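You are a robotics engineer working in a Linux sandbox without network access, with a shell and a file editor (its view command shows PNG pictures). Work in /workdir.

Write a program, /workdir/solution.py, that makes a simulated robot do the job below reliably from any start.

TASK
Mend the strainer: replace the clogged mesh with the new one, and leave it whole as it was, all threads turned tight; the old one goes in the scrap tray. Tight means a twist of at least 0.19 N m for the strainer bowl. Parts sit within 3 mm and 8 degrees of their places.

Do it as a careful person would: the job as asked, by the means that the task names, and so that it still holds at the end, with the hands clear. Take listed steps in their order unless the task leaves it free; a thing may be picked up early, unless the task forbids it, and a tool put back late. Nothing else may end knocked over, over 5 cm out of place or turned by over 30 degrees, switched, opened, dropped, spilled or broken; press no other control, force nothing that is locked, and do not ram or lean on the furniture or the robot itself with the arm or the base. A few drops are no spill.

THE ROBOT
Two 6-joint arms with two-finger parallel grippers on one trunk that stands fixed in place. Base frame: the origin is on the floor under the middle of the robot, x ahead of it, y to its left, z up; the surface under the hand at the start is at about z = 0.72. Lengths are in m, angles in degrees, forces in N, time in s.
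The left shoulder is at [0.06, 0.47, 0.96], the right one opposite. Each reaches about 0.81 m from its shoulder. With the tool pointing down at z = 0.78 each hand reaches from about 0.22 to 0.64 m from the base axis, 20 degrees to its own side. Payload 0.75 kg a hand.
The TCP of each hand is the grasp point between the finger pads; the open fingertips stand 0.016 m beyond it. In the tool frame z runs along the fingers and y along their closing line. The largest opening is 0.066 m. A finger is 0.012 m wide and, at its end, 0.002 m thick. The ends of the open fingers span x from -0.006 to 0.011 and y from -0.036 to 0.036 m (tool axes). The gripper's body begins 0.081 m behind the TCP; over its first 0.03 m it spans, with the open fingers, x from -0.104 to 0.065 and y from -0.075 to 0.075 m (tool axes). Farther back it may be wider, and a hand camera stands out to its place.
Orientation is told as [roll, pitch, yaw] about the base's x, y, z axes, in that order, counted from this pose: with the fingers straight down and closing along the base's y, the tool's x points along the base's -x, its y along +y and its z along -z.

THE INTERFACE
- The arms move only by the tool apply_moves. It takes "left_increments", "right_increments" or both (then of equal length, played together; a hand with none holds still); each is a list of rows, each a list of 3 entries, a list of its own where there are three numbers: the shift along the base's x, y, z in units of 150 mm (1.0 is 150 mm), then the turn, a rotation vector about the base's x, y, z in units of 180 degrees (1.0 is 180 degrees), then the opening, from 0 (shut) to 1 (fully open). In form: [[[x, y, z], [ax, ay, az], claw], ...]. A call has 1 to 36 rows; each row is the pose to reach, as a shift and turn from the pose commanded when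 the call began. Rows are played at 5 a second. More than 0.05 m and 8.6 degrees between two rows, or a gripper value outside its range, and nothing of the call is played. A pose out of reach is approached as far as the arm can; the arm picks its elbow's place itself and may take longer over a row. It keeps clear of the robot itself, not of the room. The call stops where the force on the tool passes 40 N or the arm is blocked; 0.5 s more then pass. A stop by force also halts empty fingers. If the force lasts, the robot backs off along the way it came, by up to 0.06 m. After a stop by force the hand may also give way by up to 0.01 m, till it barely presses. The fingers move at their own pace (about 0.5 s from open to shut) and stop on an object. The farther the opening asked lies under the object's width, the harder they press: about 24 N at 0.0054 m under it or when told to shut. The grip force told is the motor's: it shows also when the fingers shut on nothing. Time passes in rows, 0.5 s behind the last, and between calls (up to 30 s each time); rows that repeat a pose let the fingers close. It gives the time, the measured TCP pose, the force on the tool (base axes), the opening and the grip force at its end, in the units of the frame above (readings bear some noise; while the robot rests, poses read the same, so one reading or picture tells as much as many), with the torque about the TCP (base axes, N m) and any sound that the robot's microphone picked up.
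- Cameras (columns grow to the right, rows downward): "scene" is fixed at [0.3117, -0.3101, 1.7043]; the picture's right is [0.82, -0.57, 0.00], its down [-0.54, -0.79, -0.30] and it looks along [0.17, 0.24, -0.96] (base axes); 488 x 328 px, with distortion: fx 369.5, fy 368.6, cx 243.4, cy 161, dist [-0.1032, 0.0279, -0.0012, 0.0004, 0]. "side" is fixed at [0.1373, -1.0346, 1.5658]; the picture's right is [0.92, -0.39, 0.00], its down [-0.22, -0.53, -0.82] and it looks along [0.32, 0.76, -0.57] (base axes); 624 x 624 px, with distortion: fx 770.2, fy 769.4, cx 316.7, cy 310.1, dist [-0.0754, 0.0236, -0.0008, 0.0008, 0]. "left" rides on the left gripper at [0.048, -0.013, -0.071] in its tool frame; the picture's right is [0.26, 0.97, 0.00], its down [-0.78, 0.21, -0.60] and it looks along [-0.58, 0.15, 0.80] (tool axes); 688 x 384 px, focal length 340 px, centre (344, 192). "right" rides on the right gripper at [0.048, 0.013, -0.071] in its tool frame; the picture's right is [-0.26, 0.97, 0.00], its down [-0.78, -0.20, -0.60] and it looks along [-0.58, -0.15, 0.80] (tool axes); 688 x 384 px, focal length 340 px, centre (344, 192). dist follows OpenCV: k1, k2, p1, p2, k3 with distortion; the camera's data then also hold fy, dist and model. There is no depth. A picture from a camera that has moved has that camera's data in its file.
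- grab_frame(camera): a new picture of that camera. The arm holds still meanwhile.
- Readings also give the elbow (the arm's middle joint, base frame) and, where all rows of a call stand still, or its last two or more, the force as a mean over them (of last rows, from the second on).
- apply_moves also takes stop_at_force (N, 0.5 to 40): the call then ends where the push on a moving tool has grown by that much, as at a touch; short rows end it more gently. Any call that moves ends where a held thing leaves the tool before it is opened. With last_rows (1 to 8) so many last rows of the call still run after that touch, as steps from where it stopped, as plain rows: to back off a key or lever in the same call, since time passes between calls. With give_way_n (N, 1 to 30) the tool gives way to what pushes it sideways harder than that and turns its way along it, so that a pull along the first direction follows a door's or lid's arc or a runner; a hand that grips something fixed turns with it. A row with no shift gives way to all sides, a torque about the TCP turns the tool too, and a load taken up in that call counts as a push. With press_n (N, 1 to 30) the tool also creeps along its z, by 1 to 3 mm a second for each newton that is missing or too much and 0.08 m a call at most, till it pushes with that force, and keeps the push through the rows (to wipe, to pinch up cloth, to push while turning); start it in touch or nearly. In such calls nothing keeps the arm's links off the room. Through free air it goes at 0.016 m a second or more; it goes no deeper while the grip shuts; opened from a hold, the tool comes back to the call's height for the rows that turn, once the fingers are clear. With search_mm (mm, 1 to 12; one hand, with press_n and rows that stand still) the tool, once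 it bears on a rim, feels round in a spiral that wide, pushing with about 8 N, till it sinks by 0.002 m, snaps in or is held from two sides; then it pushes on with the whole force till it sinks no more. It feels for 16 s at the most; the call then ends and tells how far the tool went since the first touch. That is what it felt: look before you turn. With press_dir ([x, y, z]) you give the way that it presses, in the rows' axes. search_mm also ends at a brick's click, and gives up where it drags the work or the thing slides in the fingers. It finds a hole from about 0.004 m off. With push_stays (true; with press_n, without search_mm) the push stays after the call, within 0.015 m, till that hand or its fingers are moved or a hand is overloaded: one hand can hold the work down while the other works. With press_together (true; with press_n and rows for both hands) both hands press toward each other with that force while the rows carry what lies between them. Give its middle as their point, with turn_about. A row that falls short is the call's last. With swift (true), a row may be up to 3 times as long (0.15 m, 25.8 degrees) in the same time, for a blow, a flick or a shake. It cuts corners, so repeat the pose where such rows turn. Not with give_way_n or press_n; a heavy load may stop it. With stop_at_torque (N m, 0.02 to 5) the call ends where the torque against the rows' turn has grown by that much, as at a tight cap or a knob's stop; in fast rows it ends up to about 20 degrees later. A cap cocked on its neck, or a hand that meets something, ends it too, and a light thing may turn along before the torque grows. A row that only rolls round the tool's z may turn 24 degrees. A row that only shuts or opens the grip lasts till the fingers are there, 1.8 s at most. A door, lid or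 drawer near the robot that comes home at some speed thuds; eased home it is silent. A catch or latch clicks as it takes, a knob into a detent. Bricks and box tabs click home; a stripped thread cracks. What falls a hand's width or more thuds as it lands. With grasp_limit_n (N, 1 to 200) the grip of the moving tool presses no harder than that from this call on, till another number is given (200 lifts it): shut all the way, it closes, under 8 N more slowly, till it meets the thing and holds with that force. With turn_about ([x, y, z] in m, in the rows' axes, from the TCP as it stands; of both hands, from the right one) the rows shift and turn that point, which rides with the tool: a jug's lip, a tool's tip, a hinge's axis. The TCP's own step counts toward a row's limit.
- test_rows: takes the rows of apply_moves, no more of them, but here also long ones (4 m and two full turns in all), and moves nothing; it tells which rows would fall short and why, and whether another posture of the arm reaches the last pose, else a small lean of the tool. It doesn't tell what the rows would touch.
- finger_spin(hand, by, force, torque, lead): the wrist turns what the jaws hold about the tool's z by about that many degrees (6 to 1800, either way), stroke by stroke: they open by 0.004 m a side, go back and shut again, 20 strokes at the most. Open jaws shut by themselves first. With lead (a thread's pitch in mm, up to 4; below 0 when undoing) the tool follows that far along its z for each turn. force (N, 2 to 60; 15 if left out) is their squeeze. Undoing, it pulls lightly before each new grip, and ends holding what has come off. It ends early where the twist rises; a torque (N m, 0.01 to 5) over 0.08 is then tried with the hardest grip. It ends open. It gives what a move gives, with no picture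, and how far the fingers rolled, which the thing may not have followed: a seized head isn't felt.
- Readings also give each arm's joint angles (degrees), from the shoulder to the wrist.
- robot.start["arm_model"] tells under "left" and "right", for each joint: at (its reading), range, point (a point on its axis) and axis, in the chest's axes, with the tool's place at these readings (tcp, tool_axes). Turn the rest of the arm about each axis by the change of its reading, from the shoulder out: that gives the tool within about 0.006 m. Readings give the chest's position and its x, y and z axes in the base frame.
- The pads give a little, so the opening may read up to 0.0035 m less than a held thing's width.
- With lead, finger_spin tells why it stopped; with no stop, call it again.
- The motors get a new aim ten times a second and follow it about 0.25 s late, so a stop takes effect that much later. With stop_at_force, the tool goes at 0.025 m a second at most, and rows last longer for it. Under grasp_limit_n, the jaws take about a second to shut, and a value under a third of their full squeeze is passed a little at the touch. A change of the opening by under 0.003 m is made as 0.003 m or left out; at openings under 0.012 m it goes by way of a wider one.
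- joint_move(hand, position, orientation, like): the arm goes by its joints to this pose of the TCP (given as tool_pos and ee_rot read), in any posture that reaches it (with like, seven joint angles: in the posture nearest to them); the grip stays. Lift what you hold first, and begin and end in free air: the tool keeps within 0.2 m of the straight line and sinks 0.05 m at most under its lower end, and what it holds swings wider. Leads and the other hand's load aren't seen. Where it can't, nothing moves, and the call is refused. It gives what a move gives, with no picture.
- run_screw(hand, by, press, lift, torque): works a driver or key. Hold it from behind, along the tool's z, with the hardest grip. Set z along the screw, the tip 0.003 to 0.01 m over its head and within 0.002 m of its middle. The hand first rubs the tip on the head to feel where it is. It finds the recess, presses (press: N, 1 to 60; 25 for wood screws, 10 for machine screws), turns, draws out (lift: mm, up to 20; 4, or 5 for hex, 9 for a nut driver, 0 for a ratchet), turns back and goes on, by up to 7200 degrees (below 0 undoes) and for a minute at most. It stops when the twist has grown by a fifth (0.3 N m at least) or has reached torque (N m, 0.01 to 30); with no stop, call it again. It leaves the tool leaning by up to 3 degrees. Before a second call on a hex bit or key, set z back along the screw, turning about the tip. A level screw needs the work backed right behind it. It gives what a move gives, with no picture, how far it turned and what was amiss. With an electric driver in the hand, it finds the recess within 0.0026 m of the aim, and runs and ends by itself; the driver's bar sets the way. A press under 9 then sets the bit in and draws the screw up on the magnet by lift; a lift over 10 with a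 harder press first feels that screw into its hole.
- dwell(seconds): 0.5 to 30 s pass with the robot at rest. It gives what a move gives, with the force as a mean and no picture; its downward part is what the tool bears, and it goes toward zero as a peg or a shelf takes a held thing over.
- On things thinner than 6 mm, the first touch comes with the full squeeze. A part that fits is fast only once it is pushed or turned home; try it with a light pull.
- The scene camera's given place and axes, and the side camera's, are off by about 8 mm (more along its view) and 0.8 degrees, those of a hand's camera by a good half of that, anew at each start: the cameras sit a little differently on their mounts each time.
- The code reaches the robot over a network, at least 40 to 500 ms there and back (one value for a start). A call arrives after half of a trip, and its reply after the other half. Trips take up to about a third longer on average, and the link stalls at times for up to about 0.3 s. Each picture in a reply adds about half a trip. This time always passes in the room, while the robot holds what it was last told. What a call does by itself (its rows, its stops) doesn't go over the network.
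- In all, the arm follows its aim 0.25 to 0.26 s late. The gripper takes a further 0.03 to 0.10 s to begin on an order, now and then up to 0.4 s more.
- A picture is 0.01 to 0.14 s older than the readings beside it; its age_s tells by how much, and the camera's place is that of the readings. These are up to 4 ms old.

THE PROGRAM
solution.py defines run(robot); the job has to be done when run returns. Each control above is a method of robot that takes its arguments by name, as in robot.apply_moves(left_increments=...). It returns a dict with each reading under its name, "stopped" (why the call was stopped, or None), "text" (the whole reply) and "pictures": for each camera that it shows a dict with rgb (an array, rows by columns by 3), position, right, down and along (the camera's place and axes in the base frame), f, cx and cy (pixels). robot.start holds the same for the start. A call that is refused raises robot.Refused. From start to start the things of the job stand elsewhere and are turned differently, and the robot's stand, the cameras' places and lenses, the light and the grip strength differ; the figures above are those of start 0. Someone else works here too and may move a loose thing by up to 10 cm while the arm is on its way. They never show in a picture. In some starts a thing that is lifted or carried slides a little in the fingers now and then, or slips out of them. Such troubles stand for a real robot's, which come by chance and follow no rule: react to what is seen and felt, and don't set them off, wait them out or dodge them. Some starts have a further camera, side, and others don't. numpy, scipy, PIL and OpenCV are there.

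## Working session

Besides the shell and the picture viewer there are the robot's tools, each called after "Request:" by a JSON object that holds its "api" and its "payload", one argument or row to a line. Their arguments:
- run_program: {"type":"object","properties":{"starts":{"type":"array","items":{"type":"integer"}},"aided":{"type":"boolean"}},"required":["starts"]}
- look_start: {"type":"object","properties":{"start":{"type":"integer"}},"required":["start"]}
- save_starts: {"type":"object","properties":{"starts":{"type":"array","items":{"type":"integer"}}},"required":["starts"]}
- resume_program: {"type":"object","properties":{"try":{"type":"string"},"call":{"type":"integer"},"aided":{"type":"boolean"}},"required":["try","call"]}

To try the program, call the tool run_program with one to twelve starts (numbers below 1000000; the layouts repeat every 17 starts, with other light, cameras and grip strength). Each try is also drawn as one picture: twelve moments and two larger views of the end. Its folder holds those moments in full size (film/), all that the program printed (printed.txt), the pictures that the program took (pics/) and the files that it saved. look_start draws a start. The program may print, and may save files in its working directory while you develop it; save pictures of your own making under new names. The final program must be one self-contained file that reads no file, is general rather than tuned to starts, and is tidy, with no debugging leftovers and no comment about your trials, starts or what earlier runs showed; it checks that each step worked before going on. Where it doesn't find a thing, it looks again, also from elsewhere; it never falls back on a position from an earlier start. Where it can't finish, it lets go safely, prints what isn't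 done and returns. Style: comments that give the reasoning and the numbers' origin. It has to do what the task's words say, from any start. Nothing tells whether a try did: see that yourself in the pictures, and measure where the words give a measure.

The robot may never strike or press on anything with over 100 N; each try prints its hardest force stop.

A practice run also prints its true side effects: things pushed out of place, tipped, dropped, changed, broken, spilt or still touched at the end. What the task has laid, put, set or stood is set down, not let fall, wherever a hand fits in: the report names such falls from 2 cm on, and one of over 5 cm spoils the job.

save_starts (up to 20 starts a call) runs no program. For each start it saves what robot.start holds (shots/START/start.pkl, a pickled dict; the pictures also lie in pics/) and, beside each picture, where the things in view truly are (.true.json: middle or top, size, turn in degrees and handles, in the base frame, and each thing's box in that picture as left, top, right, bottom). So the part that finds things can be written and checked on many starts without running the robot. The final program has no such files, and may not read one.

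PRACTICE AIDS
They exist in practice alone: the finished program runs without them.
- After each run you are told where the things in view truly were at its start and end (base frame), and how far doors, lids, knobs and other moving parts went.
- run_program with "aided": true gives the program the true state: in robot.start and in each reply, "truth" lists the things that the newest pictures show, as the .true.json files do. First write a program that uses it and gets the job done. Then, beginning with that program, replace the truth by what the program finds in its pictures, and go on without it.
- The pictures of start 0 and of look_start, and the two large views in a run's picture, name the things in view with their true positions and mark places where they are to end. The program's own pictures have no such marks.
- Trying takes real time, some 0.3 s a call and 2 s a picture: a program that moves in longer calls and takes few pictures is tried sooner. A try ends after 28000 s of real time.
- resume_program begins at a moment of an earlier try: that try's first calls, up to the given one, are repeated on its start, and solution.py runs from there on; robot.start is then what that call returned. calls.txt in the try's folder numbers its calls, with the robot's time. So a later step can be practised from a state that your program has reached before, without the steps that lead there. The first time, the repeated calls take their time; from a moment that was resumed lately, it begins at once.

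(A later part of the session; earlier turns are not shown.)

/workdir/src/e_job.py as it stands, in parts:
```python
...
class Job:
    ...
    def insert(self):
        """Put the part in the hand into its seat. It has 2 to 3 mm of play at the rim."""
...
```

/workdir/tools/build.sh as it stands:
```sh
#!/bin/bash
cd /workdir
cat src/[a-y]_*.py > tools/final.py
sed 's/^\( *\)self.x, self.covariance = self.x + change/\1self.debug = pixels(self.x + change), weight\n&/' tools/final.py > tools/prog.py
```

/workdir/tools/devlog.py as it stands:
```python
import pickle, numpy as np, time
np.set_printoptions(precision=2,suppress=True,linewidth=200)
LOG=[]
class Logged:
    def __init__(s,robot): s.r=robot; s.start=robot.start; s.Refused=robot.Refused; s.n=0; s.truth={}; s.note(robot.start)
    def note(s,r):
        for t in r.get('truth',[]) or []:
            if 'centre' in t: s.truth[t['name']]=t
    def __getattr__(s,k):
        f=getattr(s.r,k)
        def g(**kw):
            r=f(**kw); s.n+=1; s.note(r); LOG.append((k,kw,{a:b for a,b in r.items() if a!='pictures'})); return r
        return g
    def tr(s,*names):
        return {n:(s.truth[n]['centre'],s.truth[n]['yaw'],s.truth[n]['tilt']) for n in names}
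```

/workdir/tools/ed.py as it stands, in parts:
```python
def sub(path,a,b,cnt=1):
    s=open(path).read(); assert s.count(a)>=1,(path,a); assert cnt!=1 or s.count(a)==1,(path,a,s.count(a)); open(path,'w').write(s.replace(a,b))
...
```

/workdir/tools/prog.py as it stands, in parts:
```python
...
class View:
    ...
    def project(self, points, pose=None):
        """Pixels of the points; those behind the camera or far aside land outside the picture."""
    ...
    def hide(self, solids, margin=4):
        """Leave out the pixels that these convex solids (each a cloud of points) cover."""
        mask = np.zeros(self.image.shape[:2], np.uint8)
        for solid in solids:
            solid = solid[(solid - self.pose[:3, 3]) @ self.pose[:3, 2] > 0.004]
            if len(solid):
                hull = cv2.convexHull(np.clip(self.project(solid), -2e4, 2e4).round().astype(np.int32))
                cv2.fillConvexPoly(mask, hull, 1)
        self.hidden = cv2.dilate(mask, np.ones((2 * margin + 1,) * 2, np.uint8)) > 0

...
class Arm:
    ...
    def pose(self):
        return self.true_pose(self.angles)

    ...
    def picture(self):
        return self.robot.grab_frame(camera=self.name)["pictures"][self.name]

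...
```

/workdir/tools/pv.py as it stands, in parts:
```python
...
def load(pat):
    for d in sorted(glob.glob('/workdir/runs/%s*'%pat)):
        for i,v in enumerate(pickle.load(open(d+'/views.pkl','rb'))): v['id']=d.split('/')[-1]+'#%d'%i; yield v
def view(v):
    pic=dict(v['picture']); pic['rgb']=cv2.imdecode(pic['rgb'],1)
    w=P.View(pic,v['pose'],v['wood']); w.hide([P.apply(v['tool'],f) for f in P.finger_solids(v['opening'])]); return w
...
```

```bash
cd /workdir; sed -n 294,482p src/e_job.py
```

```text
                slid = shifted(before, slide * down + x[:3] @ ways)
                return turned(slid, (turn + x[3]) * ways[2] + x[4] * ways[1], pad)
            return part.fit(view, placed, spread, floor, held=True)

        fit = fit_near(0, 0, [0.002, 0.0015, 0.0004, 0.012, 0.004])
        if fit.share < 0.75:
            # It may have slid by anything up to its whole length over the pads. Such a fit has to
            # find clearly more of the outline, by the square root of the number of points.
            left = apply(before, part.cloud)[:, 2].max() - pad[2]
            others = [fit_near(slide, turn, [0.004, 0.002, 0.0004, 0.06, 0.004])
                      for slide in np.arange(0, max(left, 0) + 0.004, 0.01) for turn in (0, -0.2, 0.2)]
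            fit = max([fit] + [each for each in others if (each.pose - before)[2, 3] < 0.006],
                      key=lambda each: each.share * np.sqrt(len(each.good)) + (each is fit))
        if fit.share > 0.4:
            self.held = np.linalg.inv(pose) @ fit.pose

    # ---- planning

    def fits(self, arm, tool, *rises):
        """Whether the arm can go straight down to this pose from the heights that `rises` ask for."""
        if arm.stretch(tool) > WRIST_REACH or rises[0](tool) > 0:
            return False
        return arm.reaches(tool) and arm.stretch(shifted(tool, UP * max(rises[1](tool), 0))) <= WRIST_REACH

    def stances(self, part, pose, arm):
        """Ways to take a part: (cost, its pose, the tool in its frame, the tilt to set it down at)."""
        middle, tilt = part.middle(pose), tilt_of(pose)
        if tilt < 25:
            return [(rank - lean, part.posed(middle, 0, arm.heading(middle) + roll * arm.side),
                     grip_pose(part.holds[0][0], lean), 0) for lean in LEANS for rank, roll in enumerate(ROLLS)]
        toward = np.degrees(np.arctan2(pose[1, 2], pose[0, 2]))
        yaws = (toward, toward + 180) if part.bore else (toward,)
        # A cylinder may be taken off its middle, where something else is in the way there.
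        shares = (0, 0.15, -0.2, 0.28, -0.4) if len(part.stack) == 1 else (0,)
        heights, stances = part.holds[1][0] + part.height * np.array(shares), []
        for yaw, sign, (rank, height) in product(yaws, (-1, 1), enumerate(heights)):
            stance = part.posed(middle, sign * tilt, yaw + 90 - 90 * sign)
            # Taken with the fingers slanting from its top end, and set down with an opposite slant
            # of 50 degrees at most, it comes up so far that it tips onto its foot.
            for slant in (45, 40, 50, 30, 20):
                left = max(0, tilt - slant - 50)
                if left < 0.75 * part.steady and rank < 3:
                    stances.append((5 * sign + 12 * rank + 2 * left, stance,
                                    grip_pose(height, sign * (tilt - slant)), sign * left))
            # Failing that, it is laid down again, turned so that it can be taken that way.
            stances += [(100 + abs(slant) + 12 * rank, stance, grip_pose(height, sign * (tilt - slant)), sign * tilt)
                        for slant in (0, 20, -20, 35, -35)]
        return stances

    def placing(self, arm, part, held, spots, tilt, roll):
        """A pose for the part on the first of the spots that the hand can set it down on."""
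        load, hand = [apply(held, part.cloud)], hand_solids(FULL_OPENING)
        rises = self.bench.headroom(hand, 0.005, part), self.bench.headroom(hand + load, 0.012, part)
        # What stays lying gets its top end toward the shoulder; otherwise the roll changes least.
        lies = abs(tilt) > 50
        rolls = ((0, 25, -25, 50, -50) if tilt < 0 else ROLLS[:4]) if lies else ROLLS
        rolls = sorted((arm.side * each for each in rolls), key=lambda each: abs(each - roll))

        def has_room(pose):
            ends = apply(pose, np.outer((0.1, 0.9), UP * part.height))
            return across(spots[:, None] - ends).min(0).max() <= 0.012

        def can_be_stood_up(pose):
            return any(self.fits(arm, stance @ grip, *rises)
                       for cost, stance, grip, _ in self.stances(part, pose, arm) if cost < 70)

        for spot, each in product(spots[:None if lies else 40], rolls):
            pose = part.resting(spot, tilt, arm.heading(spot) + each)
            if ((not lies or has_room(pose))
                    and self.fits(arm, shifted(pose, 0.002 * UP) @ np.linalg.inv(held), *rises)
                    and (not lies or can_be_stood_up(pose))):
                return pose
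        return None

    def plan(self, part, spots, failed):
        """The arm, grip, opening and tilt with which to take the part and set it on one of spots(arm), or None."""
        pose, hand = self.bench.poses[part], hand_solids(FULL_OPENING)
        self.width = part.holds[int(tilt_of(pose) >= 25)][1]
        places, ways = {arm: spots(arm) for arm in self.arms}, []
        for rank, arm in enumerate(self.nearest_arms(pose[:3, 3])):
            spot = places[arm][0]
            for cost, stance, grip, tilt in self.stances(part, pose, arm):
                take, put = stance @ grip, part.resting(spot, tilt, arm.heading(spot) + FLIPPED * arm.side) @ grip
                # A millimetre of stretch past the easy reach counts as much as a degree of lean.
                cost += 7 * rank + 1000 * min(0.05, sum(max(0, arm.stretch(tool) - EASY_REACH) for tool in (take, put)))
                # What has gone wrong once, as by glare, is tried from another side the next time.
                cost += 15 * sum(np.linalg.norm(gap(take, tool)[3:]) < 0.3 for tool in failed)
                if arm.stretch(take) <= WRIST_REACH:
                    ways.append((cost, arm, stance, grip, tilt))
        # In a tight place the fingers come with 0.006 m of play a side, and may brush what is beside them.
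        for opening, margin in ((FULL_OPENING, 0.004), (self.width + 0.012, 0.001)):
            beside = self.bench.headroom(hand_solids(opening), margin, part)
            for _, arm, stance, grip, tilt in sorted(ways, key=lambda way: way[0]):
                take, held = stance @ grip, np.linalg.inv(grip)
                if beside(take) > 0:
                    continue
                loaded = self.bench.headroom(hand + [apply(held, part.cloud)], 0.012, part)
                if (self.fits(arm, take, beside, loaded)
                        and self.placing(arm, part, held, places[arm], tilt, arm.roll(take)) is not None):
                    self.bench.poses[part] = stance
                    return arm, grip, opening, tilt
        return None

    # ---- carrying

    def above(self, part, tool):
        """The pose over this one at which the fingertips are 0.012 m higher than the part."""
        top = apply(self.bench.poses[part], part.cloud)[:, 2].max()
        tips = apply(tool, np.vstack(finger_solids(FULL_OPENING)))[:, 2].min()
        return self.arm.drawn_in(shifted(tool, UP * (top + 0.012 - tips)), LONGEST_REACH)

    def approach(self, part, grip, opening):
        """Bring the fingers round the part, having seen from just above that it is there."""
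        def tool():
            return self.bench.poses[part] @ grip

        arm = self.arm
        others, over = self.neighbours(tool()[:3, 3], part), self.above(part, tool())
        if others and not self.bench.on_strainer(part):
            self.travel(shifted(over, UP * max(0, CRUISE_Z + 0.005 - over[2, 3])))
            if self.watch(others, self.look()):
                raise Mishap("something has been moved")
        self.travel(over)
        for _ in range(3):
            aimed = tool()
            if not self.track(part, self.look()):
                raise Mishap(f"the {part.name} is not where it was")
            if np.linalg.norm(gap(aimed, tool())[:3]) < 0.005:
                break
            self.check(arm.move(self.above(part, tool())))
        if opening < FULL_OPENING:
            self.check(arm.settle(self.above(part, tool())))
            arm.set_claw(opening / FULL_OPENING)
        self.check(arm.move(self.above(part, tool()), tool(), pace=0.008))
        self.check(arm.settle(tool()))

    def shut(self, part):
        self.check(self.arm.set_claw(0.0))
        if abs(self.arm.opening - self.width) > 0.003:
            raise Mishap(f"the fingers did not close on the {part.name}")

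    def take(self, part, grip, opening):
        arm = self.arm
        self.approach(part, grip, opening)
        self.shut(part)
        threaded = part is BOWL and self.bench.on_strainer(part)
        self.part = part
        self.held = self.first_held = np.linalg.inv(grip)
        self.last_seen = self.bench.poses.pop(part)[:3, 3]
        start = arm.pose
        rise = self.bench.headroom(hand_solids(self.width) + self.load(), 0.015)(start)
        self.check(arm.move(shifted(start, 0.014 * UP), pace=0.005, free=False))
        if threaded and arm.pose[2, 3] < start[2, 3] + 0.003:
            self.recover()
            self.unscrew()
            raise Mishap("the bowl's thread still held it")
        self.check(arm.move(arm.drawn_in(shifted(start, UP * max(rise, 0.03)), LONGEST_REACH), pace=0.012))
        self.feel(self.look())

    def bring(self, spots, tilt, in_tray=False, short=0.0, lowest=0.0):
        """Carry the part till it hangs over one of spots(arm); gives the pose that it is to have there.

        The hand halts `short` of that place, and keeps over the height `lowest`.
        """
        arm, part = self.arm, self.part
        for _ in range(5):
            goal = self.placing(arm, part, self.held, spots(arm), tilt, arm.roll(arm.pose))
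            if goal is None:
                raise Mishap(f"the {part.name} cannot be set down as it is held")
            headroom = self.bench.headroom(hand_solids(self.width) + self.load(), 0.015)
            ground = self.bench.headroom(self.load(), 0)
            # It is carried no higher than it must be: 0.02 m over the board.
            path = arm.route(goal @ np.linalg.inv(self.held),
                             lambda pose: max(headroom(pose), ground(pose) + 0.02, lowest - pose[2, 3]))
            if path[0][2, 3] > arm.pose[2, 3] + 0.005:
                self.check(arm.move(path[0], pace=0.01))
            leg = [pose for pose in path[1:] if across(pose[:3, 3] - path[-1][:3, 3]) >= short]
            self.check(arm.move(*leg or path[:1], pace=0.014))
            view = self.look()
            self.feel(view)
            if lowest:
                self.watch(self.neighbours(goal[:3, 3]), view)
            if in_tray and not self.see_tray(view):
                self.check(arm.move(arm.drawn_in(shifted(arm.pose, 0.1 * UP))))
                if not self.see_tray(self.look()):
                    raise Mishap("the tray is not where it was")
            if across(spots(arm) - part.middle(goal)).min() < 0.02:
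                return goal
        raise Mishap(f"the place for the {part.name} keeps changing")
```

```bash
cd /workdir; cat src/d_arm.py; cat /tmp/f2.py; cat tools/wrapper.txt
```

```text
# ---------------------------------------------------------------- an arm

JOINTS = [0, 1, 3, 4, 5, 6]      # the readings' third joint is a dummy
FULL_OPENING = 0.066
# The joints' ranges less a few degrees; the wrist's bend also keeps 15 degrees from straight.
LOWEST, HIGHEST = np.radians([-170, -100, 6, -168, 15, -168]), np.radians([170, 66, 170, 168, 122, 168])
# Shoulder to wrist: at ease, at most for work, and in passing. Toward the full 0.606 m the arm
# gets stiff and jerky.
EASY_REACH, WRIST_REACH, LONGEST_REACH = 0.555, 0.585, 0.596
# A joint rests behind its command by its sag plus its friction. Both (degrees; waist, shoulder,
# elbow, three of the wrist) were measured moving either way, with the hand 0.5 m out, and so
# was the lag per N m.
SAG = np.radians([0, -1.1, -0.3, 0, 0, 0])
LAG_RISING = np.radians([0.13, 0.82, 0.48, 0.15, 0.15, 0.2])
LAG_FALLING = np.radians([-0.13, -1.35, -0.62, -0.15, -0.15, -0.2])
LAG_DOUBT = np.radians([0.12, 0.45, 0.35, 0.15, 0.2, 0.2])
LAG_PER_TORQUE = np.radians([0.5, 0.68, 0.6])
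# Spread of the errors between motor readings and the true pose: six joint zeros (2 to 6 degrees
# at the hand in all), the hand on its flange, the board as first seen from afar, and the stand
# on the board (x, y, yaw).
ERROR_SPREAD = np.r_[[0.015] * 3, [0.045] * 3, [0.002] * 3, [0.006] * 3,
                     0.018, 0.04, 0.004, 0.005, 0.005, 0.02, 0.002, 0.002, 0.02]
UPSET_SPREAD = np.r_[[0.0] * 6, [0.003] * 3, [0.008] * 3, 0.005, 0.005, 0, 0, 0, 0.02, 0.015, 0.015, 0.15]
FLANGE, KIT, STAND = slice(6, 12), slice(12, 18), slice(18, 21)


class Arm:
    """One arm, steered in the kit frame by the true pose that its own camera tells."""

    def __init__(self, robot, name):
        self.robot, self.name, self.side = robot, name, 1 if name == "left" else -1
        start, model = robot.start, robot.start["arm_model"][name]
        chest = frame(start["chest position"], np.array(start["chest axes"]).T)
        self.zero = np.radians(model["at"])[JOINTS]
        self.joint_axes = unit(np.array(model["axis"])[JOINTS] @ chest[:3, :3].T)
        self.joint_points = apply(chest, np.array(model["point"])[JOINTS])
        self.zero_pose = chest @ frame(model["tcp"], Rotation.from_matrix(np.array(model["tool_axes"]).T).as_matrix())
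        self.place_kit(np.eye(4))
        self.claw, self.astray = 1.0, True
        self.sag, self.rising, self.falling = SAG, LAG_RISING, LAG_FALLING
        self.take_reading(start)
        picture = start["pictures"][name]
        self.given_mount = np.linalg.inv(self.read_pose(start)) @ View.given_pose(picture)
        self.mount, self.mount_share, self.wood = self.given_mount, 0.0, View(picture).wood
        self.find_mount(picture)

    def place_kit(self, kit):
        """Begin with this rough pose of the kit in the base frame, and with nothing known of the errors."""
        self.into_kit, self.last_look = np.linalg.inv(kit), None
        self.errors, self.covariance = np.zeros(len(ERROR_SPREAD)), np.diag(ERROR_SPREAD ** 2)

    # ---- kinematics

    def chain(self, angles):
        """The tool's pose in the base frame, and the joints' axes and points, at these angles."""
        axes, points, moved = np.empty((6, 3)), np.empty((6, 3)), np.eye(4)
        for i in range(6):
            axes[i], points[i] = moved[:3, :3] @ self.joint_axes[i], apply(moved, self.joint_points[i])
            turn = rotation(axes[i] * (angles[i] - self.zero[i]))
            moved = frame(points[i] - turn @ points[i], turn) @ moved
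        return moved @ self.zero_pose, axes, points

    def solve(self, pose, angles, damping=1e-3):
        """The joint angles for a base-frame pose, searched from the given ones."""
        for _ in range(40):
            now, axes, points = self.chain(angles)
            jacobian = np.c_[np.cross(axes, now[:3, 3] - points), axes].T
            step = np.linalg.solve(jacobian.T @ jacobian + damping ** 2 * np.eye(6), jacobian.T @ gap(now, pose))
            angles = angles + step * min(1, 0.2 / (np.abs(step).max() + 1e-12))
            if np.abs(step).max() < 1e-4:
                break
        return angles

    def true_pose(self, angles, errors=None):
        errors = self.errors if errors is None else errors
        return as_pose(errors[KIT]) @ self.into_kit @ self.chain(angles + errors[:6])[0] @ as_pose(errors[FLANGE])

    def angles_for(self, pose, angles):
        outer = np.linalg.inv(as_pose(self.errors[KIT]) @ self.into_kit)
        flange = outer @ pose @ np.linalg.inv(as_pose(self.errors[FLANGE]))
        return self.solve(flange, angles + self.errors[:6]) - self.errors[:6]

    @property
    def pose(self):
        return self.true_pose(self.angles)

    @property
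    def shoulder(self):
        return apply(as_pose(self.errors[KIT]) @ self.into_kit, self.joint_points[1])

    def heading(self, point):
        away = (point - self.shoulder)[:2]
        return np.degrees(np.arctan2(away[1], away[0]))

    def roll(self, pose):
        """How far the hand is turned about the upright, counted from its heading."""
        return wrapped(np.degrees(np.arctan2(-pose[0, 1], pose[1, 1])) - self.heading(self.wrist(pose)))

    def wrist(self, pose):
        return apply(pose @ np.linalg.inv(self.zero_pose @ as_pose(self.errors[FLANGE])), self.joint_points[4])

    def stretch(self, pose):
        return np.linalg.norm(self.wrist(pose) - self.shoulder)

    def drawn_in(self, pose, reach=WRIST_REACH):
        """The pose, moved toward the shoulder as far as it takes to reach it."""
        while self.stretch(pose) > reach:
            pose = shifted(pose, 0.002 * unit((self.shoulder - self.wrist(pose)) * [1, 1, 0]))
        return pose

    def posture(self, pose):
        """The joint angles for a pose, with the elbow up and the wrist bent down."""
        heading = self.heading(self.wrist(pose)) - np.degrees(rotvec(self.into_kit[:3, :3])[2])
        return self.angles_for(pose, np.radians([-self.side * heading, 30, 50, 0, 90, self.side * self.roll(pose)]))

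    def reaches(self, pose):
        if self.stretch(pose) > WRIST_REACH:
            return False
        angles = self.posture(pose)
        return ((LOWEST < angles) & (angles < HIGHEST)).all() and np.abs(gap(self.true_pose(angles), pose)).max() < 1e-3

    # ---- readings

    def read_pose(self, reply):
        axes = Rotation.from_euler("xyz", reply[self.name + "_ee_rot"], degrees=True).as_matrix()
        return frame(reply[self.name + "_tool_pos"], axes @ tool_axes(0))

    def take_reading(self, reply, aim=None):
        """Note a reply. `aim` holds the joint angles last commanded; after a stop they are reckoned."""
        self.reply = reply
        rounded = np.radians(reply[self.name + "_joint angles"])[JOINTS]
        self.angles = self.solve(self.read_pose(reply), rounded, damping=0.02)
        self.opening = reply[self.name + "_gripper_width"]
        self.force = np.array(reply.get(self.name + "_mean force", reply[self.name + "_contact_force"]))
        # In free air the force is only what the first three motors spend on friction.
        _, axes, points = self.chain(self.angles)
        self.torques = -np.cross(axes[:3], points[4] - points[:3]) @ self.force
        reckoned = self.angles + self.sag * self.burden(self.angles) + np.r_[LAG_PER_TORQUE * self.torques, 0, 0, 0]
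        self.aim = reckoned if aim is None else aim
        return reply

    # ---- moving

    def burden(self, angles):
        """Factors on the joints' sag and friction: the shoulder's grow with the hand's lever."""
        lever = across(self.chain(angles)[0][:3, 3] - self.joint_points[1])
        return np.array([1, max(lever, 0.1) / 0.5, 1, 1, 1, 1])

    def play(self, aims, **options):
        """Command these joint angles, one set a row."""
        for first in range(0, len(aims), 36):
            origin, batch = self.chain(self.aim)[0], aims[first:first + 36]
            steps = [gap(origin, self.chain(aim)[0]) for aim in batch]
            rows = [[list(step[:3] / 0.15), list(step[3:] / np.pi), self.claw] for step in steps]
            reply = self.robot.apply_moves(**{self.name + "_increments": rows}, **options)
            # After a stop, or a row out of reach, the robot's commanded pose is not the one aimed at.
            cut_short = bool(reply["stopped"]) or "out of reach" in reply["text"]
            self.take_reading(reply, None if cut_short else batch[-1])
            self.astray |= cut_short
            if reply["stopped"]:
                break
        return reply

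    def follow(self, poses, free=True, **options):
        """Go through these true poses, one a row, each joint led by its lag."""
        angles, way, aims = self.angles, np.zeros(6), [self.aim]
        lag = self.sag + np.clip((self.aim - angles) / self.burden(angles) - self.sag, self.falling, self.rising)
        for pose in poses:
            goal = np.clip(self.angles_for(pose, angles), LOWEST, HIGHEST)
            # A joint that need hardly move (under 0.04 degrees) is left where it sticks.
            pull = np.clip(np.abs(goal - angles) / np.radians(0.04) - 0.5, 0, 1)
            lag = lag + pull * (self.sag + np.where(goal > angles, self.rising, self.falling) - lag)
            way = np.where(pull > 0.5, np.sign(goal - angles), way)
            angles, aim = goal, goal + lag * self.burden(goal)
            step = gap(self.chain(aims[-1])[0], self.chain(aim)[0])
            # A row may be 0.05 m and 8.6 degrees long.
            parts = int(max(np.linalg.norm(step[:3]) / 0.045, np.degrees(np.linalg.norm(step[3:])) / 8.3)) + 1
            aims += list(np.linspace(aims[-1], aim, parts + 1)[1:])
        # The rows are smoothed, since a joint that is stopped short swings on and sticks there.
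        rows = aims[:1]
        while len(rows) < len(aims) or np.abs(rows[-1] - aims[-1]).max() > np.radians(0.2):
            rows.append((rows[-1] + aims[min(len(rows), len(aims) - 1)]) / 2)
        # A joint under load creeps on (0.5 mm a second), so the last rows take the lead off again.
        rest = angles + (self.sag + (self.rising + self.falling) / 2) * self.burden(angles)
        reply = self.play(rows[1:] + aims[-1:] * 3 + [rest] * 2, **options)
        # Friction alone leaves the hand up to 0.013 m from its goal.
        if free and np.linalg.norm(gap(self.true_pose(angles), self.pose)[:3]) > 0.02:
            reply["stopped"] = reply["stopped"] or "the hand has met something"
        elif free and not self.astray:
            self.learn_lag(angles, way)
        return reply

    def learn_lag(self, goal, way):
        """After a move through free air: better what is known of the joints' friction and sag."""
        short = 0.5 * np.clip(goal - self.angles, -0.006, 0.006)
        self.rising = np.clip(self.rising + short * (way > 0), LAG_RISING - LAG_DOUBT, LAG_RISING + LAG_DOUBT)
        self.falling = np.clip(self.falling + short * (way < 0), LAG_FALLING - LAG_DOUBT, LAG_FALLING + LAG_DOUBT)
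        sag = np.r_[(self.aim - self.angles)[:3] - LAG_PER_TORQUE * self.torques, 0, 0, 0] / self.burden(goal)
        self.sag = self.sag + 0.3 * np.clip(sag - self.sag, -0.008, 0.008)

    def wake(self):
        """A move by the joints, 0.02 m up, after which the commanded pose is known again."""
        pose = self.chain(self.angles_for(self.drawn_in(shifted(self.pose, 0.02 * UP)), self.angles))[0]
        turn = Rotation.from_matrix(pose[:3, :3] @ tool_axes(0)).as_euler("xyz", degrees=True)
        reply = self.robot.joint_move(hand=self.name, position=list(pose[:3, 3]), orientation=list(turn),
                                      like=self.reply[self.name + "_joint angles"])
        self.take_reading(reply, self.solve(pose, self.angles))
        self.astray = False

    @staticmethod
    def line(start, end, pace):
        """Poses along a straight line, `pace` m and 5 degrees apart at most."""
        step = gap(start, end)
        count = int(max(np.linalg.norm(step[:3]) / pace, np.degrees(np.linalg.norm(step[3:])) / 5)) + 1
        return [nudged(start, step * k / count) for k in range(1, count + 1)]

    def move(self, *poses, pace=0.02, **options):
        path = [self.pose]
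        for pose in poses:
            path += self.line(path[-1], pose, pace)
        return self.follow(path[1:], **options)

    def settle(self, pose, **options):
        """Move, and again while friction leaves the hand more than 0.8 mm off."""
        for _ in range(4):
            reply = self.move(pose, pace=0.006, **options)
            if reply["stopped"] or np.linalg.norm(gap(pose, self.pose)[:3]) < 0.0008:
                break
        return reply

    def route(self, end, rise):
        """Poses from here to the end that keep rise(pose) at or under zero: up, over and down."""
        start, first, last = self.pose, self.angles, self.posture(end)
        length = np.linalg.norm((end - start)[:3, 3])
        shares = np.linspace(0, 1, int(max(length / 0.012, np.abs(last - first)[3:].max() / 0.12)) + 2)
        # Between the ends the hand is turned as its joints would have it, which keeps them in range.
        poses = [frame((start + share * (end - start))[:3, 3], self.true_pose(first + share * (last - first))[:3, :3])
                 for share in shares]
        poses = [self.drawn_in(pose, LONGEST_REACH) for pose in poses]
        levels = np.array([pose[2, 3] for pose in poses])
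        heights = levels + np.clip([rise(pose) for pose in poses], 0, None)
        # No dips, and slopes of 45 degrees at most, since the arm rounds corners off.
        heights = np.minimum(np.maximum.accumulate(heights), np.maximum.accumulate(heights[::-1])[::-1])
        apart = np.abs(shares - shares[:, None]) * length
        slopes_down = heights - np.clip(apart - 0.015, 0, None)
        heights = slopes_down.max(1, where=heights > levels + 1e-4, initial=0).clip(levels)
        return [self.drawn_in(shifted(pose, UP * lift), LONGEST_REACH) for pose, lift in zip(poses, heights - levels)]

    def set_claw(self, claw):
        self.claw = claw
        return self.play([self.aim] * 3)

    # ---- seeing

    def fingers(self):
        return [apply(self.pose, finger) for finger in finger_solids(self.opening)]

    def picture(self):
        return self.robot.grab_frame(camera=self.name)["pictures"][self.name]

    def find_mount(self, picture):
        """The camera's true place on the hand (up to 15 mm off), from the open fingers' outline."""
        view = View(picture, self.given_mount)
        points, tangents = finger_edges(self.opening)
        fit = EdgeFit(view, lambda x: (lambda y: view.project(points, nudged(view.pose, y)),
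                                       view.normals(points, tangents, nudged(view.pose, x)),
                                       np.full(len(points), FINGER_TO_REST)), [0.005] * 6)
        if fit.good.mean() > self.mount_share:
            self.mount, self.mount_share = nudged(view.pose, fit.x), fit.good.mean()

    def doubt_kit(self, stand, board):
        """Stand and board lie loose: after a hand has worked on them they may have slid this far."""
        self.covariance[STAND, STAND] += np.diag([stand, stand, 15 * stand]) ** 2
        self.covariance[KIT, KIT] += np.diag([board, board, 0, 0, 0, 5 * board]) ** 2

    def tell_stand(self, stand, doubt):
        """Take over a pose of the stand that was found in another way, good to about `doubt`."""
        self.errors[STAND] = np.r_[stand[:2, 3], rotvec(stand[:3, :3])[2]]
        self.doubt_kit(doubt, 0.001)

    def fit_kit(self, view, covariance):
        """Fit the edges of board and stand; gives the fit, and the errors and their covariance after it."""
        effect = slopes(lambda e: np.r_[gap(view.pose, self.true_pose(self.angles, e) @ self.mount), e[STAND]],
                        self.errors)
        prior = effect @ covariance @ effect.T
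        board = board_edges(view.pose[:3, 3])
        stand = stand_edges(apply(np.linalg.inv(level_pose(*self.errors[STAND])), view.pose[:3, 3]))

        def outline(x):
            placed = level_pose(*(self.errors[STAND] + x[6:]))
            return (np.vstack([board[0], apply(placed, stand[0])]), np.vstack([board[1], stand[1] @ placed[:3, :3].T]),
                    nudged(view.pose, x))

        def model(x):
            seen = view.shows(view.project(*outline(x)[::2]))
            return (lambda y: view.project(*outline(y)[::2])[seen], view.normals(*outline(x))[seen],
                    np.r_[board[2], stand[2]][seen])

        fit = EdgeFit(view, model, prior)
        of_stand = (fit.judges == PLATE_TO_WOOD) | (fit.judges == LABEL_TO_PLATE)
        # Slid along the board, an outline still matches by its long edges, three quarters of it.
        # A first look, which has nothing else to go by, must find more than that.
        fit.sound = (fit.good.sum() >= max(12, 0.85 * len(fit.good) * (self.last_look is None))
                     and all(fit.good[kind].mean() > 0.6 for kind in (of_stand, ~of_stand) if kind.sum() > 20))
        fit.shows_stand = fit.sound and fit.good[of_stand].sum() > 25
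        fit.at_odds = not fit.sound and len(fit.good) > 50
        gain = covariance @ effect.T @ np.linalg.inv(prior)
        return fit, self.errors + gain @ fit.x, covariance - gain @ (prior - fit.covariance) @ gain.T

    def look(self, solids):
        """Take a picture, and correct the arm's errors by the edges of board and stand that the solids leave."""
        picture = self.picture()
        if self.last_look is None:
            self.find_mount(picture)
        else:
            # What the error model leaves (about 1 mm, 0.15 degrees) changes with the posture.
            moved = min(1.0, 0.2 + np.abs(self.angles - self.last_look).max() / 0.2)
            self.covariance[FLANGE, FLANGE] += moved * np.diag([0.001] * 3 + [0.0025] * 3) ** 2
        view = View(picture, self.pose @ self.mount, self.wood)
        view.hide(solids)
        view.fit, errors, covariance = self.fit_kit(view, self.covariance)
        if view.fit.at_odds:
            # Enough is in view but does not fit: something has slid, so search more widely.
            view.fit, errors, covariance = self.fit_kit(view, self.covariance + np.diag(UPSET_SPREAD ** 2))
        if view.fit.sound:
            self.errors, self.covariance, self.last_look = errors, covariance, self.angles
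            view.pose = self.pose @ self.mount
        # The wood's colour in this picture is the white card by which all other colours are judged.
        pixels = view.project(level_grid(np.r_[BOARD[:2], BOARD_Z], BOARD[2:], 0.01))
        rgb = sample(view.image, pixels)[view.shows(pixels)]
        rgb = rgb[colour_gap(view.colours(rgb), *WOOD) < 6]
        if len(rgb) > 30:
            view.wood = self.wood = np.median(rgb, 0)
        view.hide(self.fingers())
        return view


import sys; sys.path.insert(0,'/workdir/tools')
from pv import *
vs=list(load('047_start332')); ims=[]
class F: pass
for i in (38,58,59,60,61,71):
    v=vs[i]; w=view(v); f=F(); f.debug=v['kit']; ims.append(show(w,f,str(i),.75))
cv2.imwrite('view/m.png',np.vstack([np.hstack(ims[:3]),np.hstack(ims[3:])]))
d='runs/046_start335/pics/'
ims=[cv2.resize(cv2.imread(d+'%03d_right.png'%i),None,fx=.75,fy=.75) for i in (118,127,129,138,141,156)]
cv2.imwrite('view/n.png',np.vstack([np.hstack(ims[:3]),np.hstack(ims[3:])]))
import sys; sys.path.insert(0,'/workdir/tools')
from dev import run
```

```bash
cd /workdir; grep -n "def finger_solids" -A22 src/*.py; grep -n "def hand_solids" -A22 src/*.py; grep -n "def finger_edges" -A20 src/*.py; grep -n "FINGER" src/*.py | head -20; cat tools/pv.py; cat tools/dev.py
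```

```text
src/c_kit.py:95:def finger_solids(opening):
src/c_kit.py-96-    """Hulls that hold each finger as far back as the camera sees it."""
src/c_kit.py-97-    hull = np.array([[-0.002, 0, 0.016], [0.009, 0, 0.016], [0.009, 0.003, 0.016], [-0.029, 0.007, -0.06],
src/c_kit.py-98-                     [0.025, 0.007, -0.06], [0.025, 0.035, -0.06], [-0.029, 0.035, -0.06]])
src/c_kit.py-99-    return [(hull + [0, opening / 2, 0]) * [1, side, 1] for side in (1, -1)]
src/c_kit.py-100-
src/c_kit.py-101-
src/c_kit.py-102-def hand_solids(opening):
src/c_kit.py-103-    """The fingers, the gripper's body as the robot's data give it, and the camera's housing."""
src/c_kit.py-104-    return finger_solids(opening) + [box((-0.104, 0.065), (-0.075, 0.075), (-0.2, -0.081)),
src/c_kit.py-105-                                     box((0.03, 0.068), (-0.03, 0.03), (-0.09, -0.059))]
src/c_kit.py-106-
src/c_kit.py-107-
src/c_kit.py:102:def hand_solids(opening):
src/c_kit.py-103-    """The fingers, the gripper's body as the robot's data give it, and the camera's housing."""
src/c_kit.py-104-    return finger_solids(opening) + [box((-0.104, 0.065), (-0.075, 0.075), (-0.2, -0.081)),
src/c_kit.py-105-                                     box((0.03, 0.068), (-0.03, 0.03), (-0.09, -0.059))]
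src/c_kit.py-106-
src/c_kit.py-107-
src/c_kit.py:83:def finger_edges(opening):
src/c_kit.py-84-    """Points and tangents on the clean edges of that outline."""
src/c_kit.py-85-    points, tangents = [], []
src/c_kit.py-86-    for side in (1, -1):
src/c_kit.py-87-        corners = finger_corners(opening, side)
src/c_kit.py-88-        for first, count, margin in ((0, 30, 0.03), (1, 12, 0.12), (3, 30, 0.03)):
src/c_kit.py-89-            edge = corners[first + 1] - corners[first]
src/c_kit.py-90-            points += list(corners[first] + np.outer(np.linspace(margin, 1 - margin, count), edge))
src/c_kit.py-91-            tangents += [-side * edge] * count
src/c_kit.py-92-    return np.array(points), np.array(tangents)
src/c_kit.py-93-
src/c_kit.py-94-
src/c_kit.py-95-def finger_solids(opening):
src/c_kit.py-96-    """Hulls that hold each finger as far back as the camera sees it."""
src/c_kit.py-97-    hull = np.array([[-0.002, 0, 0.016], [0.009, 0, 0.016], [0.009, 0.003, 0.016], [-0.029, 0.007, -0.06],
src/c_kit.py-98-                     [0.025, 0.007, -0.06], [0.025, 0.035, -0.06], [-0.029, 0.035, -0.06]])
src/c_kit.py-99-    return [(hull + [0, opening / 2, 0]) * [1, side, 1] for side in (1, -1)]
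src/c_kit.py-100-
src/c_kit.py-101-
src/c_kit.py-102-def hand_solids(opening):
src/c_kit.py-103-    """The fingers, the gripper's body as the robot's data give it, and the camera's housing."""
src/c_kit.py:21:FINGER_TO_REST = step_judge((-1.2, -1.1, -0.95))
src/d_arm.py:267:                                       np.full(len(points), FINGER_TO_REST)), [0.005] * 6)
# load recorded views as program objects
import sys,glob,pickle,numpy as np,cv2
sys.path.insert(0,'/workdir/tools')
import prog as P
PARTS={p.name:p for p in (P.BOWL,P.PLUG,P.OLD_MESH,P.NEW_MESH)}
TN={'bowl':'strainer bowl','plug':'mesh plug','clogged mesh':'clogged mesh','new mesh':'new mesh'}
def load(pat):
    for d in sorted(glob.glob('/workdir/runs/%s*'%pat)):
        for i,v in enumerate(pickle.load(open(d+'/views.pkl','rb'))): v['id']=d.split('/')[-1]+'#%d'%i; yield v
def view(v):
    pic=dict(v['picture']); pic['rgb']=cv2.imdecode(pic['rgb'],1)
    w=P.View(pic,v['pose'],v['wood']); w.hide([P.apply(v['tool'],f) for f in P.finger_solids(v['opening'])]); return w
def bench(v):
    b=P.Bench(); b.stand=v['stand']; b.tray=v['tray']; b.poses={PARTS[n]:p for n,p in v['poses'].items()}; return b
def true(v,n):
    t=v['truth'].get(TN[n]); return (np.array(t['centre'])-v['S'],t['tilt']) if t else (None,None)
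def show(w,fit,txt,sc=1,crop=None):
    im=cv2.resize(np.ascontiguousarray(w.picture['rgb'][:,:,::-1]),None,fx=sc,fy=sc,interpolation=cv2.INTER_CUBIC)
    if getattr(fit,'debug',None) is not None:
        for p,q in zip(*fit.debug): cv2.circle(im,tuple(((p+.5)*sc).astype(int)),1,(0,255,0) if q>.25 else (0,0,255),-1)
        if crop:
            c=np.clip((fit.debug[0].mean(0)*sc).astype(int),crop,np.array(im.shape[1::-1])-crop); im=im[c[1]-crop:c[1]+crop,c[0]-crop:c[0]+crop].copy()
    cv2.putText(im,txt,(3,14),0,.45,(0,255,255),1); return im
def upgrade(v):
    """older recordings: fill in what the newer ones hold"""
    if 'wood' in v: return v
    T=v['truth']; v['S']=(np.array(T['strainer kit board']['centre'])-[.04,0,0])*[1,1,0]
    v['picture']=dict(v['picture']); w=P.View(v['picture'],v['pose']); w.hide([P.apply(v['tool'],f) for f in P.finger_solids(v['opening'])])
    px=w.project(P.level_grid(np.r_[P.BOARD[:2],P.BOARD_Z],P.BOARD[2:],.01)); rgb=P.sample(w.image,px)[w.shows(px)]; rgb=rgb[P.colour_gap(w.colours(rgb),*P.WOOD)<6]
    v['wood']=np.median(rgb,0) if len(rgb)>30 else w.wood; v['picture']['rgb']=cv2.imencode('.png',v['picture']['rgb'])[1]
    v['stand']=np.eye(4); v['tray']=P.frame([.07,-.25,0]); v['poses']={}; v['part']=None; return v
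# development wrapper: runs the real program, logs what it does beside the truth (never fed back)
import sys,time,traceback,pickle,numpy as np,cv2
sys.path.insert(0,'/workdir/tools')
from devlog import Logged,LOG
import prog as P
TN={'bowl':'strainer bowl','plug':'mesh plug','clogged mesh':'clogged mesh','new mesh':'new mesh'}
VIEWS=[]; G={}
f=lambda a,k=1e3:'['+' '.join('%.1f'%(x*k) for x in np.ravel(a))+']'
def S(): 
    t=G['rb'].truth.get('strainer kit board'); return (np.array(t['centre'])-[.04,0,0])*[1,1,0] if t else None
def true(part):
    t=G['rb'].truth.get(TN[part.name])
    return (np.array(t['centre'])-S(),t['tilt']) if t and S() is not None else (None,None)
def cmp(part,pose):
    c,t=true(part); m=part.middle(pose)
    return f"at {f(m)} tilt {P.tilt_of(pose):.0f}"+(f" err {f(m-c)} truetilt {t}" if c is not None else '')
def wrap(cls,name,after=None,before=None):
    g=getattr(cls,name)
    def h(self,*a,**k):
        if before: before(self,*a,**k)
        r=g(self,*a,**k)
        if after: after(self,r,*a,**k)
        return r
    setattr(cls,name,h)
def caller(n=3): return sys._getframe(n).f_code.co_name
def looked(j,v):
    a=j.arm; t=G['rb'].truth.get('strainer stand'); st=''
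    if t and S() is not None: st=f" true {f((np.array(t['centre'])-S())[:2])} {t['yaw']}"
    print(f"look#{len(VIEWS)} c{G['rb'].n} {caller()} {a.name} {v.fit.good.sum()}/{len(v.fit.good)} {'ok' if v.fit.sound else 'UNSOUND'} chg {f(P.gap(G['p0'],a.pose)[:3])} stand {f(a.errors[P.STAND][:2])}{st}")
    pic=dict(v.picture); pic['rgb']=cv2.imencode('.jpg',pic['rgb'],[1,97,cv2.IMWRITE_JPEG_SAMPLING_FACTOR,cv2.IMWRITE_JPEG_SAMPLING_FACTOR_444])[1]
    VIEWS.append(dict(picture=pic,pose=v.pose,tool=a.pose,opening=a.opening,wood=v.wood,hand=a.name,tag=caller(),truth=dict(G['rb'].truth),S=S(),part=j.part and j.part.name,held=j.held,stand=j.bench.stand,tray=j.bench.tray,poses={p.name:q for p,q in j.bench.poses.items()},mount=a.mount,fits=[],errors=a.errors.copy(),cov=a.covariance.copy(),angles=a.angles,kit=getattr(v.fit,'debug',None)))
def fitted(p,fit,view,*a,**k):
    if VIEWS and caller(4)!='search': VIEWS[-1]['fits'].append((p.name,fit.pose,fit.merit,getattr(fit,'debug',None)))
    G['merits']=G.get('merits',[])[-1:]+[round(float(fit.merit),2)]
def searched(p,fits,*a):
    for fit in fits[:1]: print(f"  search {p.name} merit {fit.merit:.2f}",cmp(p,fit.pose)); VIEWS[-1]['fits'].append((p.name,fit.pose,fit.merit,getattr(fit,'debug',None)))
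wrap(P.Job,'look',looked,lambda j:G.update(p0=j.arm.pose))
wrap(P.Part,'fit',fitted); wrap(P.Part,'search',searched)
wrap(P.Job,'track',lambda j,r,p,v:print(f"  track {p.name} {r} {G['merits'][-1]}",cmp(p,j.bench.poses[p])))
def felt(j,r,v):
    d=np.linalg.norm((j.held-G['h0'])[:3,3]); now=j.arm.pose@j.held
    best=min(VIEWS[-1]['fits'],key=lambda x:np.abs(x[1]-now).sum()); VIEWS[-1]['fits']=[best]; VIEWS[-1]['held']=j.held
    print(f"  feel {j.part.name} {'SLID' if d>.006 else 'slid'} {d*1e3:.1f} share {(best[3][1]>.25).mean() if best[3] else 0:.2f}",cmp(j.part,now))
wrap(P.Job,'feel',felt,lambda j,v:G.update(h0=j.held))
wrap(P.Job,'see_tray',lambda j,r,v:print('  tray',r,j.bench.tray is not None and f(j.bench.tray[:2,3]),'true',S() is not None and 'scrap tray' in G['rb'].truth and f((G['rb'].truth['scrap tray']['centre']-S())[:2])))
wrap(P.Job,'plan',lambda j,r,p,s,fl:print(f"PLAN {p.name} {r[0].name} lean {P.angle_between(r[1][:3,2],-P.UP):.0f} roll {r[0].roll(j.bench.poses[p]@r[1]):.0f} open {r[2]*1e3:.0f} tilt {r[3]:.0f} spot {f(s(r[0])[0])}" if r else f"PLAN {p.name} NONE"))
wrap(P.Job,'search',lambda j,r,p,v:r and print(f"  FOUND {p.name}",cmp(p,j.bench.poses[p])))
wrap(P.Job,'watch',lambda j,r,ps,v:[print(f"  {'WATCH MOVED' if r else 'watch'} {p.name}",cmp(p,j.bench.poses[p])) for p in ps])
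wrap(P.Job,'work_thread',lambda j,r,w:print(f"THREAD {w} {r} turned {j.turned}"))
wrap(P.Job,'strokes',lambda j,r:print(f"STROKES {r[0].name} lean {P.angle_between(r[1][:3,2],-P.UP):.0f} swing {r[2]}"))
wrap(P.Job,'twist_felt',lambda j,r:print(f"  twist {r:.2f}"))
wrap(P.Job,'shut',lambda j,r,p:print(f"  shut {j.arm.opening}"))
wrap(P.Job,'parking',lambda j,r,*a:pickle.dump(j.bench.bare,open('bare.pkl','wb')))
def followed(a,r,poses,**k):
    print(f"    go c{G['rb'].n} t{r['time_s']:.0f} {caller(4)} {f(poses[-1][:3,3])} miss {f(P.gap(poses[-1],a.pose)[:3])} F {f(a.force,1)} w {a.opening} st {a.stretch(poses[-1]):.3f} lag {f(np.degrees(a.aim-a.angles)[:3],1)}",('STOP '+r['stopped']) if r['stopped'] else '',*[l[:150] for l in r['text'].split('\n') if any(w in l for w in('ound','thud','crack','click','short'))])
wrap(P.Arm,'follow',followed)
def run(robot,main=None):
    G['rb']=rb=Logged(robot); t0=time.process_time()
    try: (main or P.run)(rb)
    except Exception: print('CRASH',traceback.format_exc()[-1500:])
    finally:
        print('END cpu %.0f'%(time.process_time()-t0),'calls',rb.n,'views',len(VIEWS)); pickle.dump(VIEWS,open('views.pkl','wb')); pickle.dump(LOG,open('log.pkl','wb')); print('\n'*2600)
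```

```bash
cd /workdir; cat src/a_geom.py | head -130; cat tools/ed.py; cat tools/ev.sh; grep -n "\.hide(" src/*.py
```

```text
"""Mends the strainer: bowl off, plug off, clogged mesh to the scrap tray, new mesh in, all back and tight.

The motors' readings miss the hand's true pose by up to 6 degrees, while the parts have 2 to 3 mm
of play. So each hand steers by its own camera: the edges of the kit's board and stand in every
picture correct a model of the arm's errors (a Kalman filter). The loose parts are found by their
outlines, before they are taken, in the fingers and after they are let go. Whatever has been
moved, has slid or has fallen is looked for and taken anew.

Lengths are in m. Angles are in degrees, except in rotation vectors, joint angles and spreads.
The program knows the shapes and colours of the kit, but takes all places from its pictures.
"""

from itertools import product

import cv2
import numpy as np
from scipy.spatial import ConvexHull
from scipy.spatial.transform import Rotation

UP = np.array([0.0, 0.0, 1.0])


class Trouble(Exception):
    """A step did not work and cannot be made good."""


# ---------------------------------------------------------------- poses (4 x 4 matrices)

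def frame(position=(0, 0, 0), axes=np.eye(3)):
    pose = np.eye(4)
    pose[:3, :3], pose[:3, 3] = axes, position
    return pose


def rotation(vector):
    return cv2.Rodrigues(np.asarray(vector, float))[0]


def rotvec(axes):
    return Rotation.from_matrix(axes).as_rotvec()


def as_pose(step):
    """The pose that six numbers stand for: a shift and a rotation vector."""
    return frame(step[:3], rotation(step[3:6]))


def nudged(pose, step):
    """The pose shifted, and turned about its own origin, along the outer axes."""
    return frame(pose[:3, 3] + step[:3], rotation(step[3:6]) @ pose[:3, :3])


def shifted(pose, shift):
    return frame(pose[:3, 3] + shift, pose[:3, :3])


def turned(pose, vector, pivot):
    """The pose turned by a rotation vector about a point."""
    return frame(pivot, rotation(vector)) @ shifted(pose, -pivot)


def gap(start, end):
    """The step with which nudged() leads from start to end."""
    return np.r_[end[:3, 3] - start[:3, 3], rotvec(end[:3, :3] @ start[:3, :3].T)]


def apply(pose, points):
    return np.asarray(points, float) @ pose[:3, :3].T + pose[:3, 3]


def unit(vectors):
    return vectors / (np.linalg.norm(vectors, axis=-1, keepdims=True) + 1e-12)


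def across(vectors):
    """The length of the vectors' level parts."""
    return np.linalg.norm(vectors[..., :2], axis=-1)


def angle_between(a, b):
    return np.degrees(np.arccos(np.clip(unit(a) @ unit(b), -1, 1)))


def wrapped(degrees):
    return (degrees + 180) % 360 - 180


def slopes(function, x, step=1e-5):
    """Jacobian by forward differences."""
    base = function(x)
    return np.stack([(function(x + step * e) - base) / step for e in np.eye(len(x))], -1)


def tool_axes(heading, lean=0.0, roll=0.0):
    """Fingers down, then rolled, then leaning forward by `lean` toward `heading` (degrees)."""
    turn = Rotation.from_euler("zyz", [roll, -lean, heading], degrees=True).as_matrix()
    return turn @ np.diag([-1.0, 1.0, -1.0])


def sub(path,a,b,cnt=1):
    s=open(path).read(); assert s.count(a)>=1,(path,a); assert cnt!=1 or s.count(a)==1,(path,a,s.count(a)); open(path,'w').write(s.replace(a,b))
def between(path,a,b,new):
    s=open(path).read(); assert s.count(a)==1,(a,s.count(a)); i=s.index(a); k=s.index(b,i); open(path,'w').write(s[:i]+new+s[k:])
G,B,K,C,R,A,J=['/workdir/src/'+n+'.py' for n in('a_geom','b_cam','c_kit','c_parts','c_room','d_arm','e_job')]
#!/bin/bash
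for d in /workdir/runs/$1_*; do echo "## $(basename $d)"; sed -e 's/  */ /g' -e 's/\[ /[/g' -e 's/ \]/]/g' -e 's/array//g' $d/printed.txt | grep -E "${2:-EVENT |TROUBLE|Error|FINAL|TIGHT}" | cut -c1-${3:-220}; done
src/d_arm.py:320:        view.hide(solids)
src/d_arm.py:334:        view.hide(self.fingers())
src/e_job.py:110:            view.hide(self.in_hand())
src/e_job.py:195:        view.hide(self.in_hand())
src/e_job.py:219:        view.hide(self.in_hand() + bench.decoys(view.pose[:3, 3]) + bench.solids(part)
```

```bash
cd /workdir; cat > /tmp/e1.py <<'E'
import sys; sys.path.insert(0,'/workdir/tools')
from ed import *
sub(B,'''            solid = solid[(solid - self.pose[:3, 3]) @ self.pose[:3, 2] > 0.004]
            if len(solid):
                hull = cv2.convexHull(np.clip(self.project(solid), -2e4, 2e4).round().astype(np.int32))
''','''            # A solid that reaches back past the camera is cut off 0.004 m before the lens.
            depth = (solid - self.pose[:3, 3]) @ self.pose[:3, 2] - 0.004
            front, back = solid[depth > 0], solid[depth <= 0]
            share = depth[depth > 0, None] / (depth[depth > 0, None] - depth[depth <= 0])
            cut = front[:, None] + share[..., None] * (back - front[:, None])
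            if len(front):
                pixels = self.project(np.vstack([front, cut.reshape(-1, 3)]))
                hull = cv2.convexHull(np.clip(pixels, -2e4, 2e4).round().astype(np.int32))
''')
E
python3 /tmp/e1.py; tools/build.sh; sed -n 68,82p src/c_kit.py
cat > /tmp/f3.py <<'E'
import sys; sys.path.insert(0,'/workdir/tools')
from pv import *
vs=list(load('047_start332')); ims=[]
for i in (38,58,59,60,61,71):
    v=vs[i]; w=view(v); im=w.picture['rgb'][:,:,::-1].copy()
    im=np.clip(im.astype(float)*1.3,0,255).astype(np.uint8)
    cs,_=cv2.findContours(w.hidden.astype(np.uint8),cv2.RETR_LIST,cv2.CHAIN_APPROX_NONE); cv2.drawContours(im,cs,-1,(0,255,255),2)
    ims.append(cv2.resize(im,None,fx=.75,fy=.75)); print(v['opening'],v['mount'][:3,3].round(4))
cv2.imwrite('view/m.png',np.vstack([np.hstack(ims[:3]),np.hstack(ims[3:])]))
E
python3 /tmp/f3.py
```

```text
    return np.stack(np.meshgrid(*spans), -1).reshape(-1, 3)


def body_solids():
    """The strainer's brass body: its pipe along y and its upright neck."""
    return [cylinder(0.019, -0.084, 0.084)[:, [0, 2, 1]] + UP * 0.765, cylinder(0.028, PLATE_Z, NECK_Z)]


def finger_corners(opening, side):
    """The corners of a finger's outline as the hand camera sees it, in the tool frame."""
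    corners = np.array([[-0.01734, 0.00431, -0.0293], [-0.00141, 0, 0.0157], [0.00831, 0, 0.0157],
                        [0.00831, 0.00235, 0.0157], [0.01662, 0.01885, -0.0243]])
    return (corners + [0, opening / 2, 0]) * [1, side, 1]


0.0134 [ 0.0385  0.0103 -0.0604]
0.0136 [ 0.0385  0.0103 -0.0604]
0.0134 [ 0.0385  0.0103 -0.0604]
0.0134 [ 0.0385  0.0103 -0.0604]
0.0134 [ 0.0385  0.0103 -0.0604]
0.0134 [ 0.0385  0.0103 -0.0604]
```

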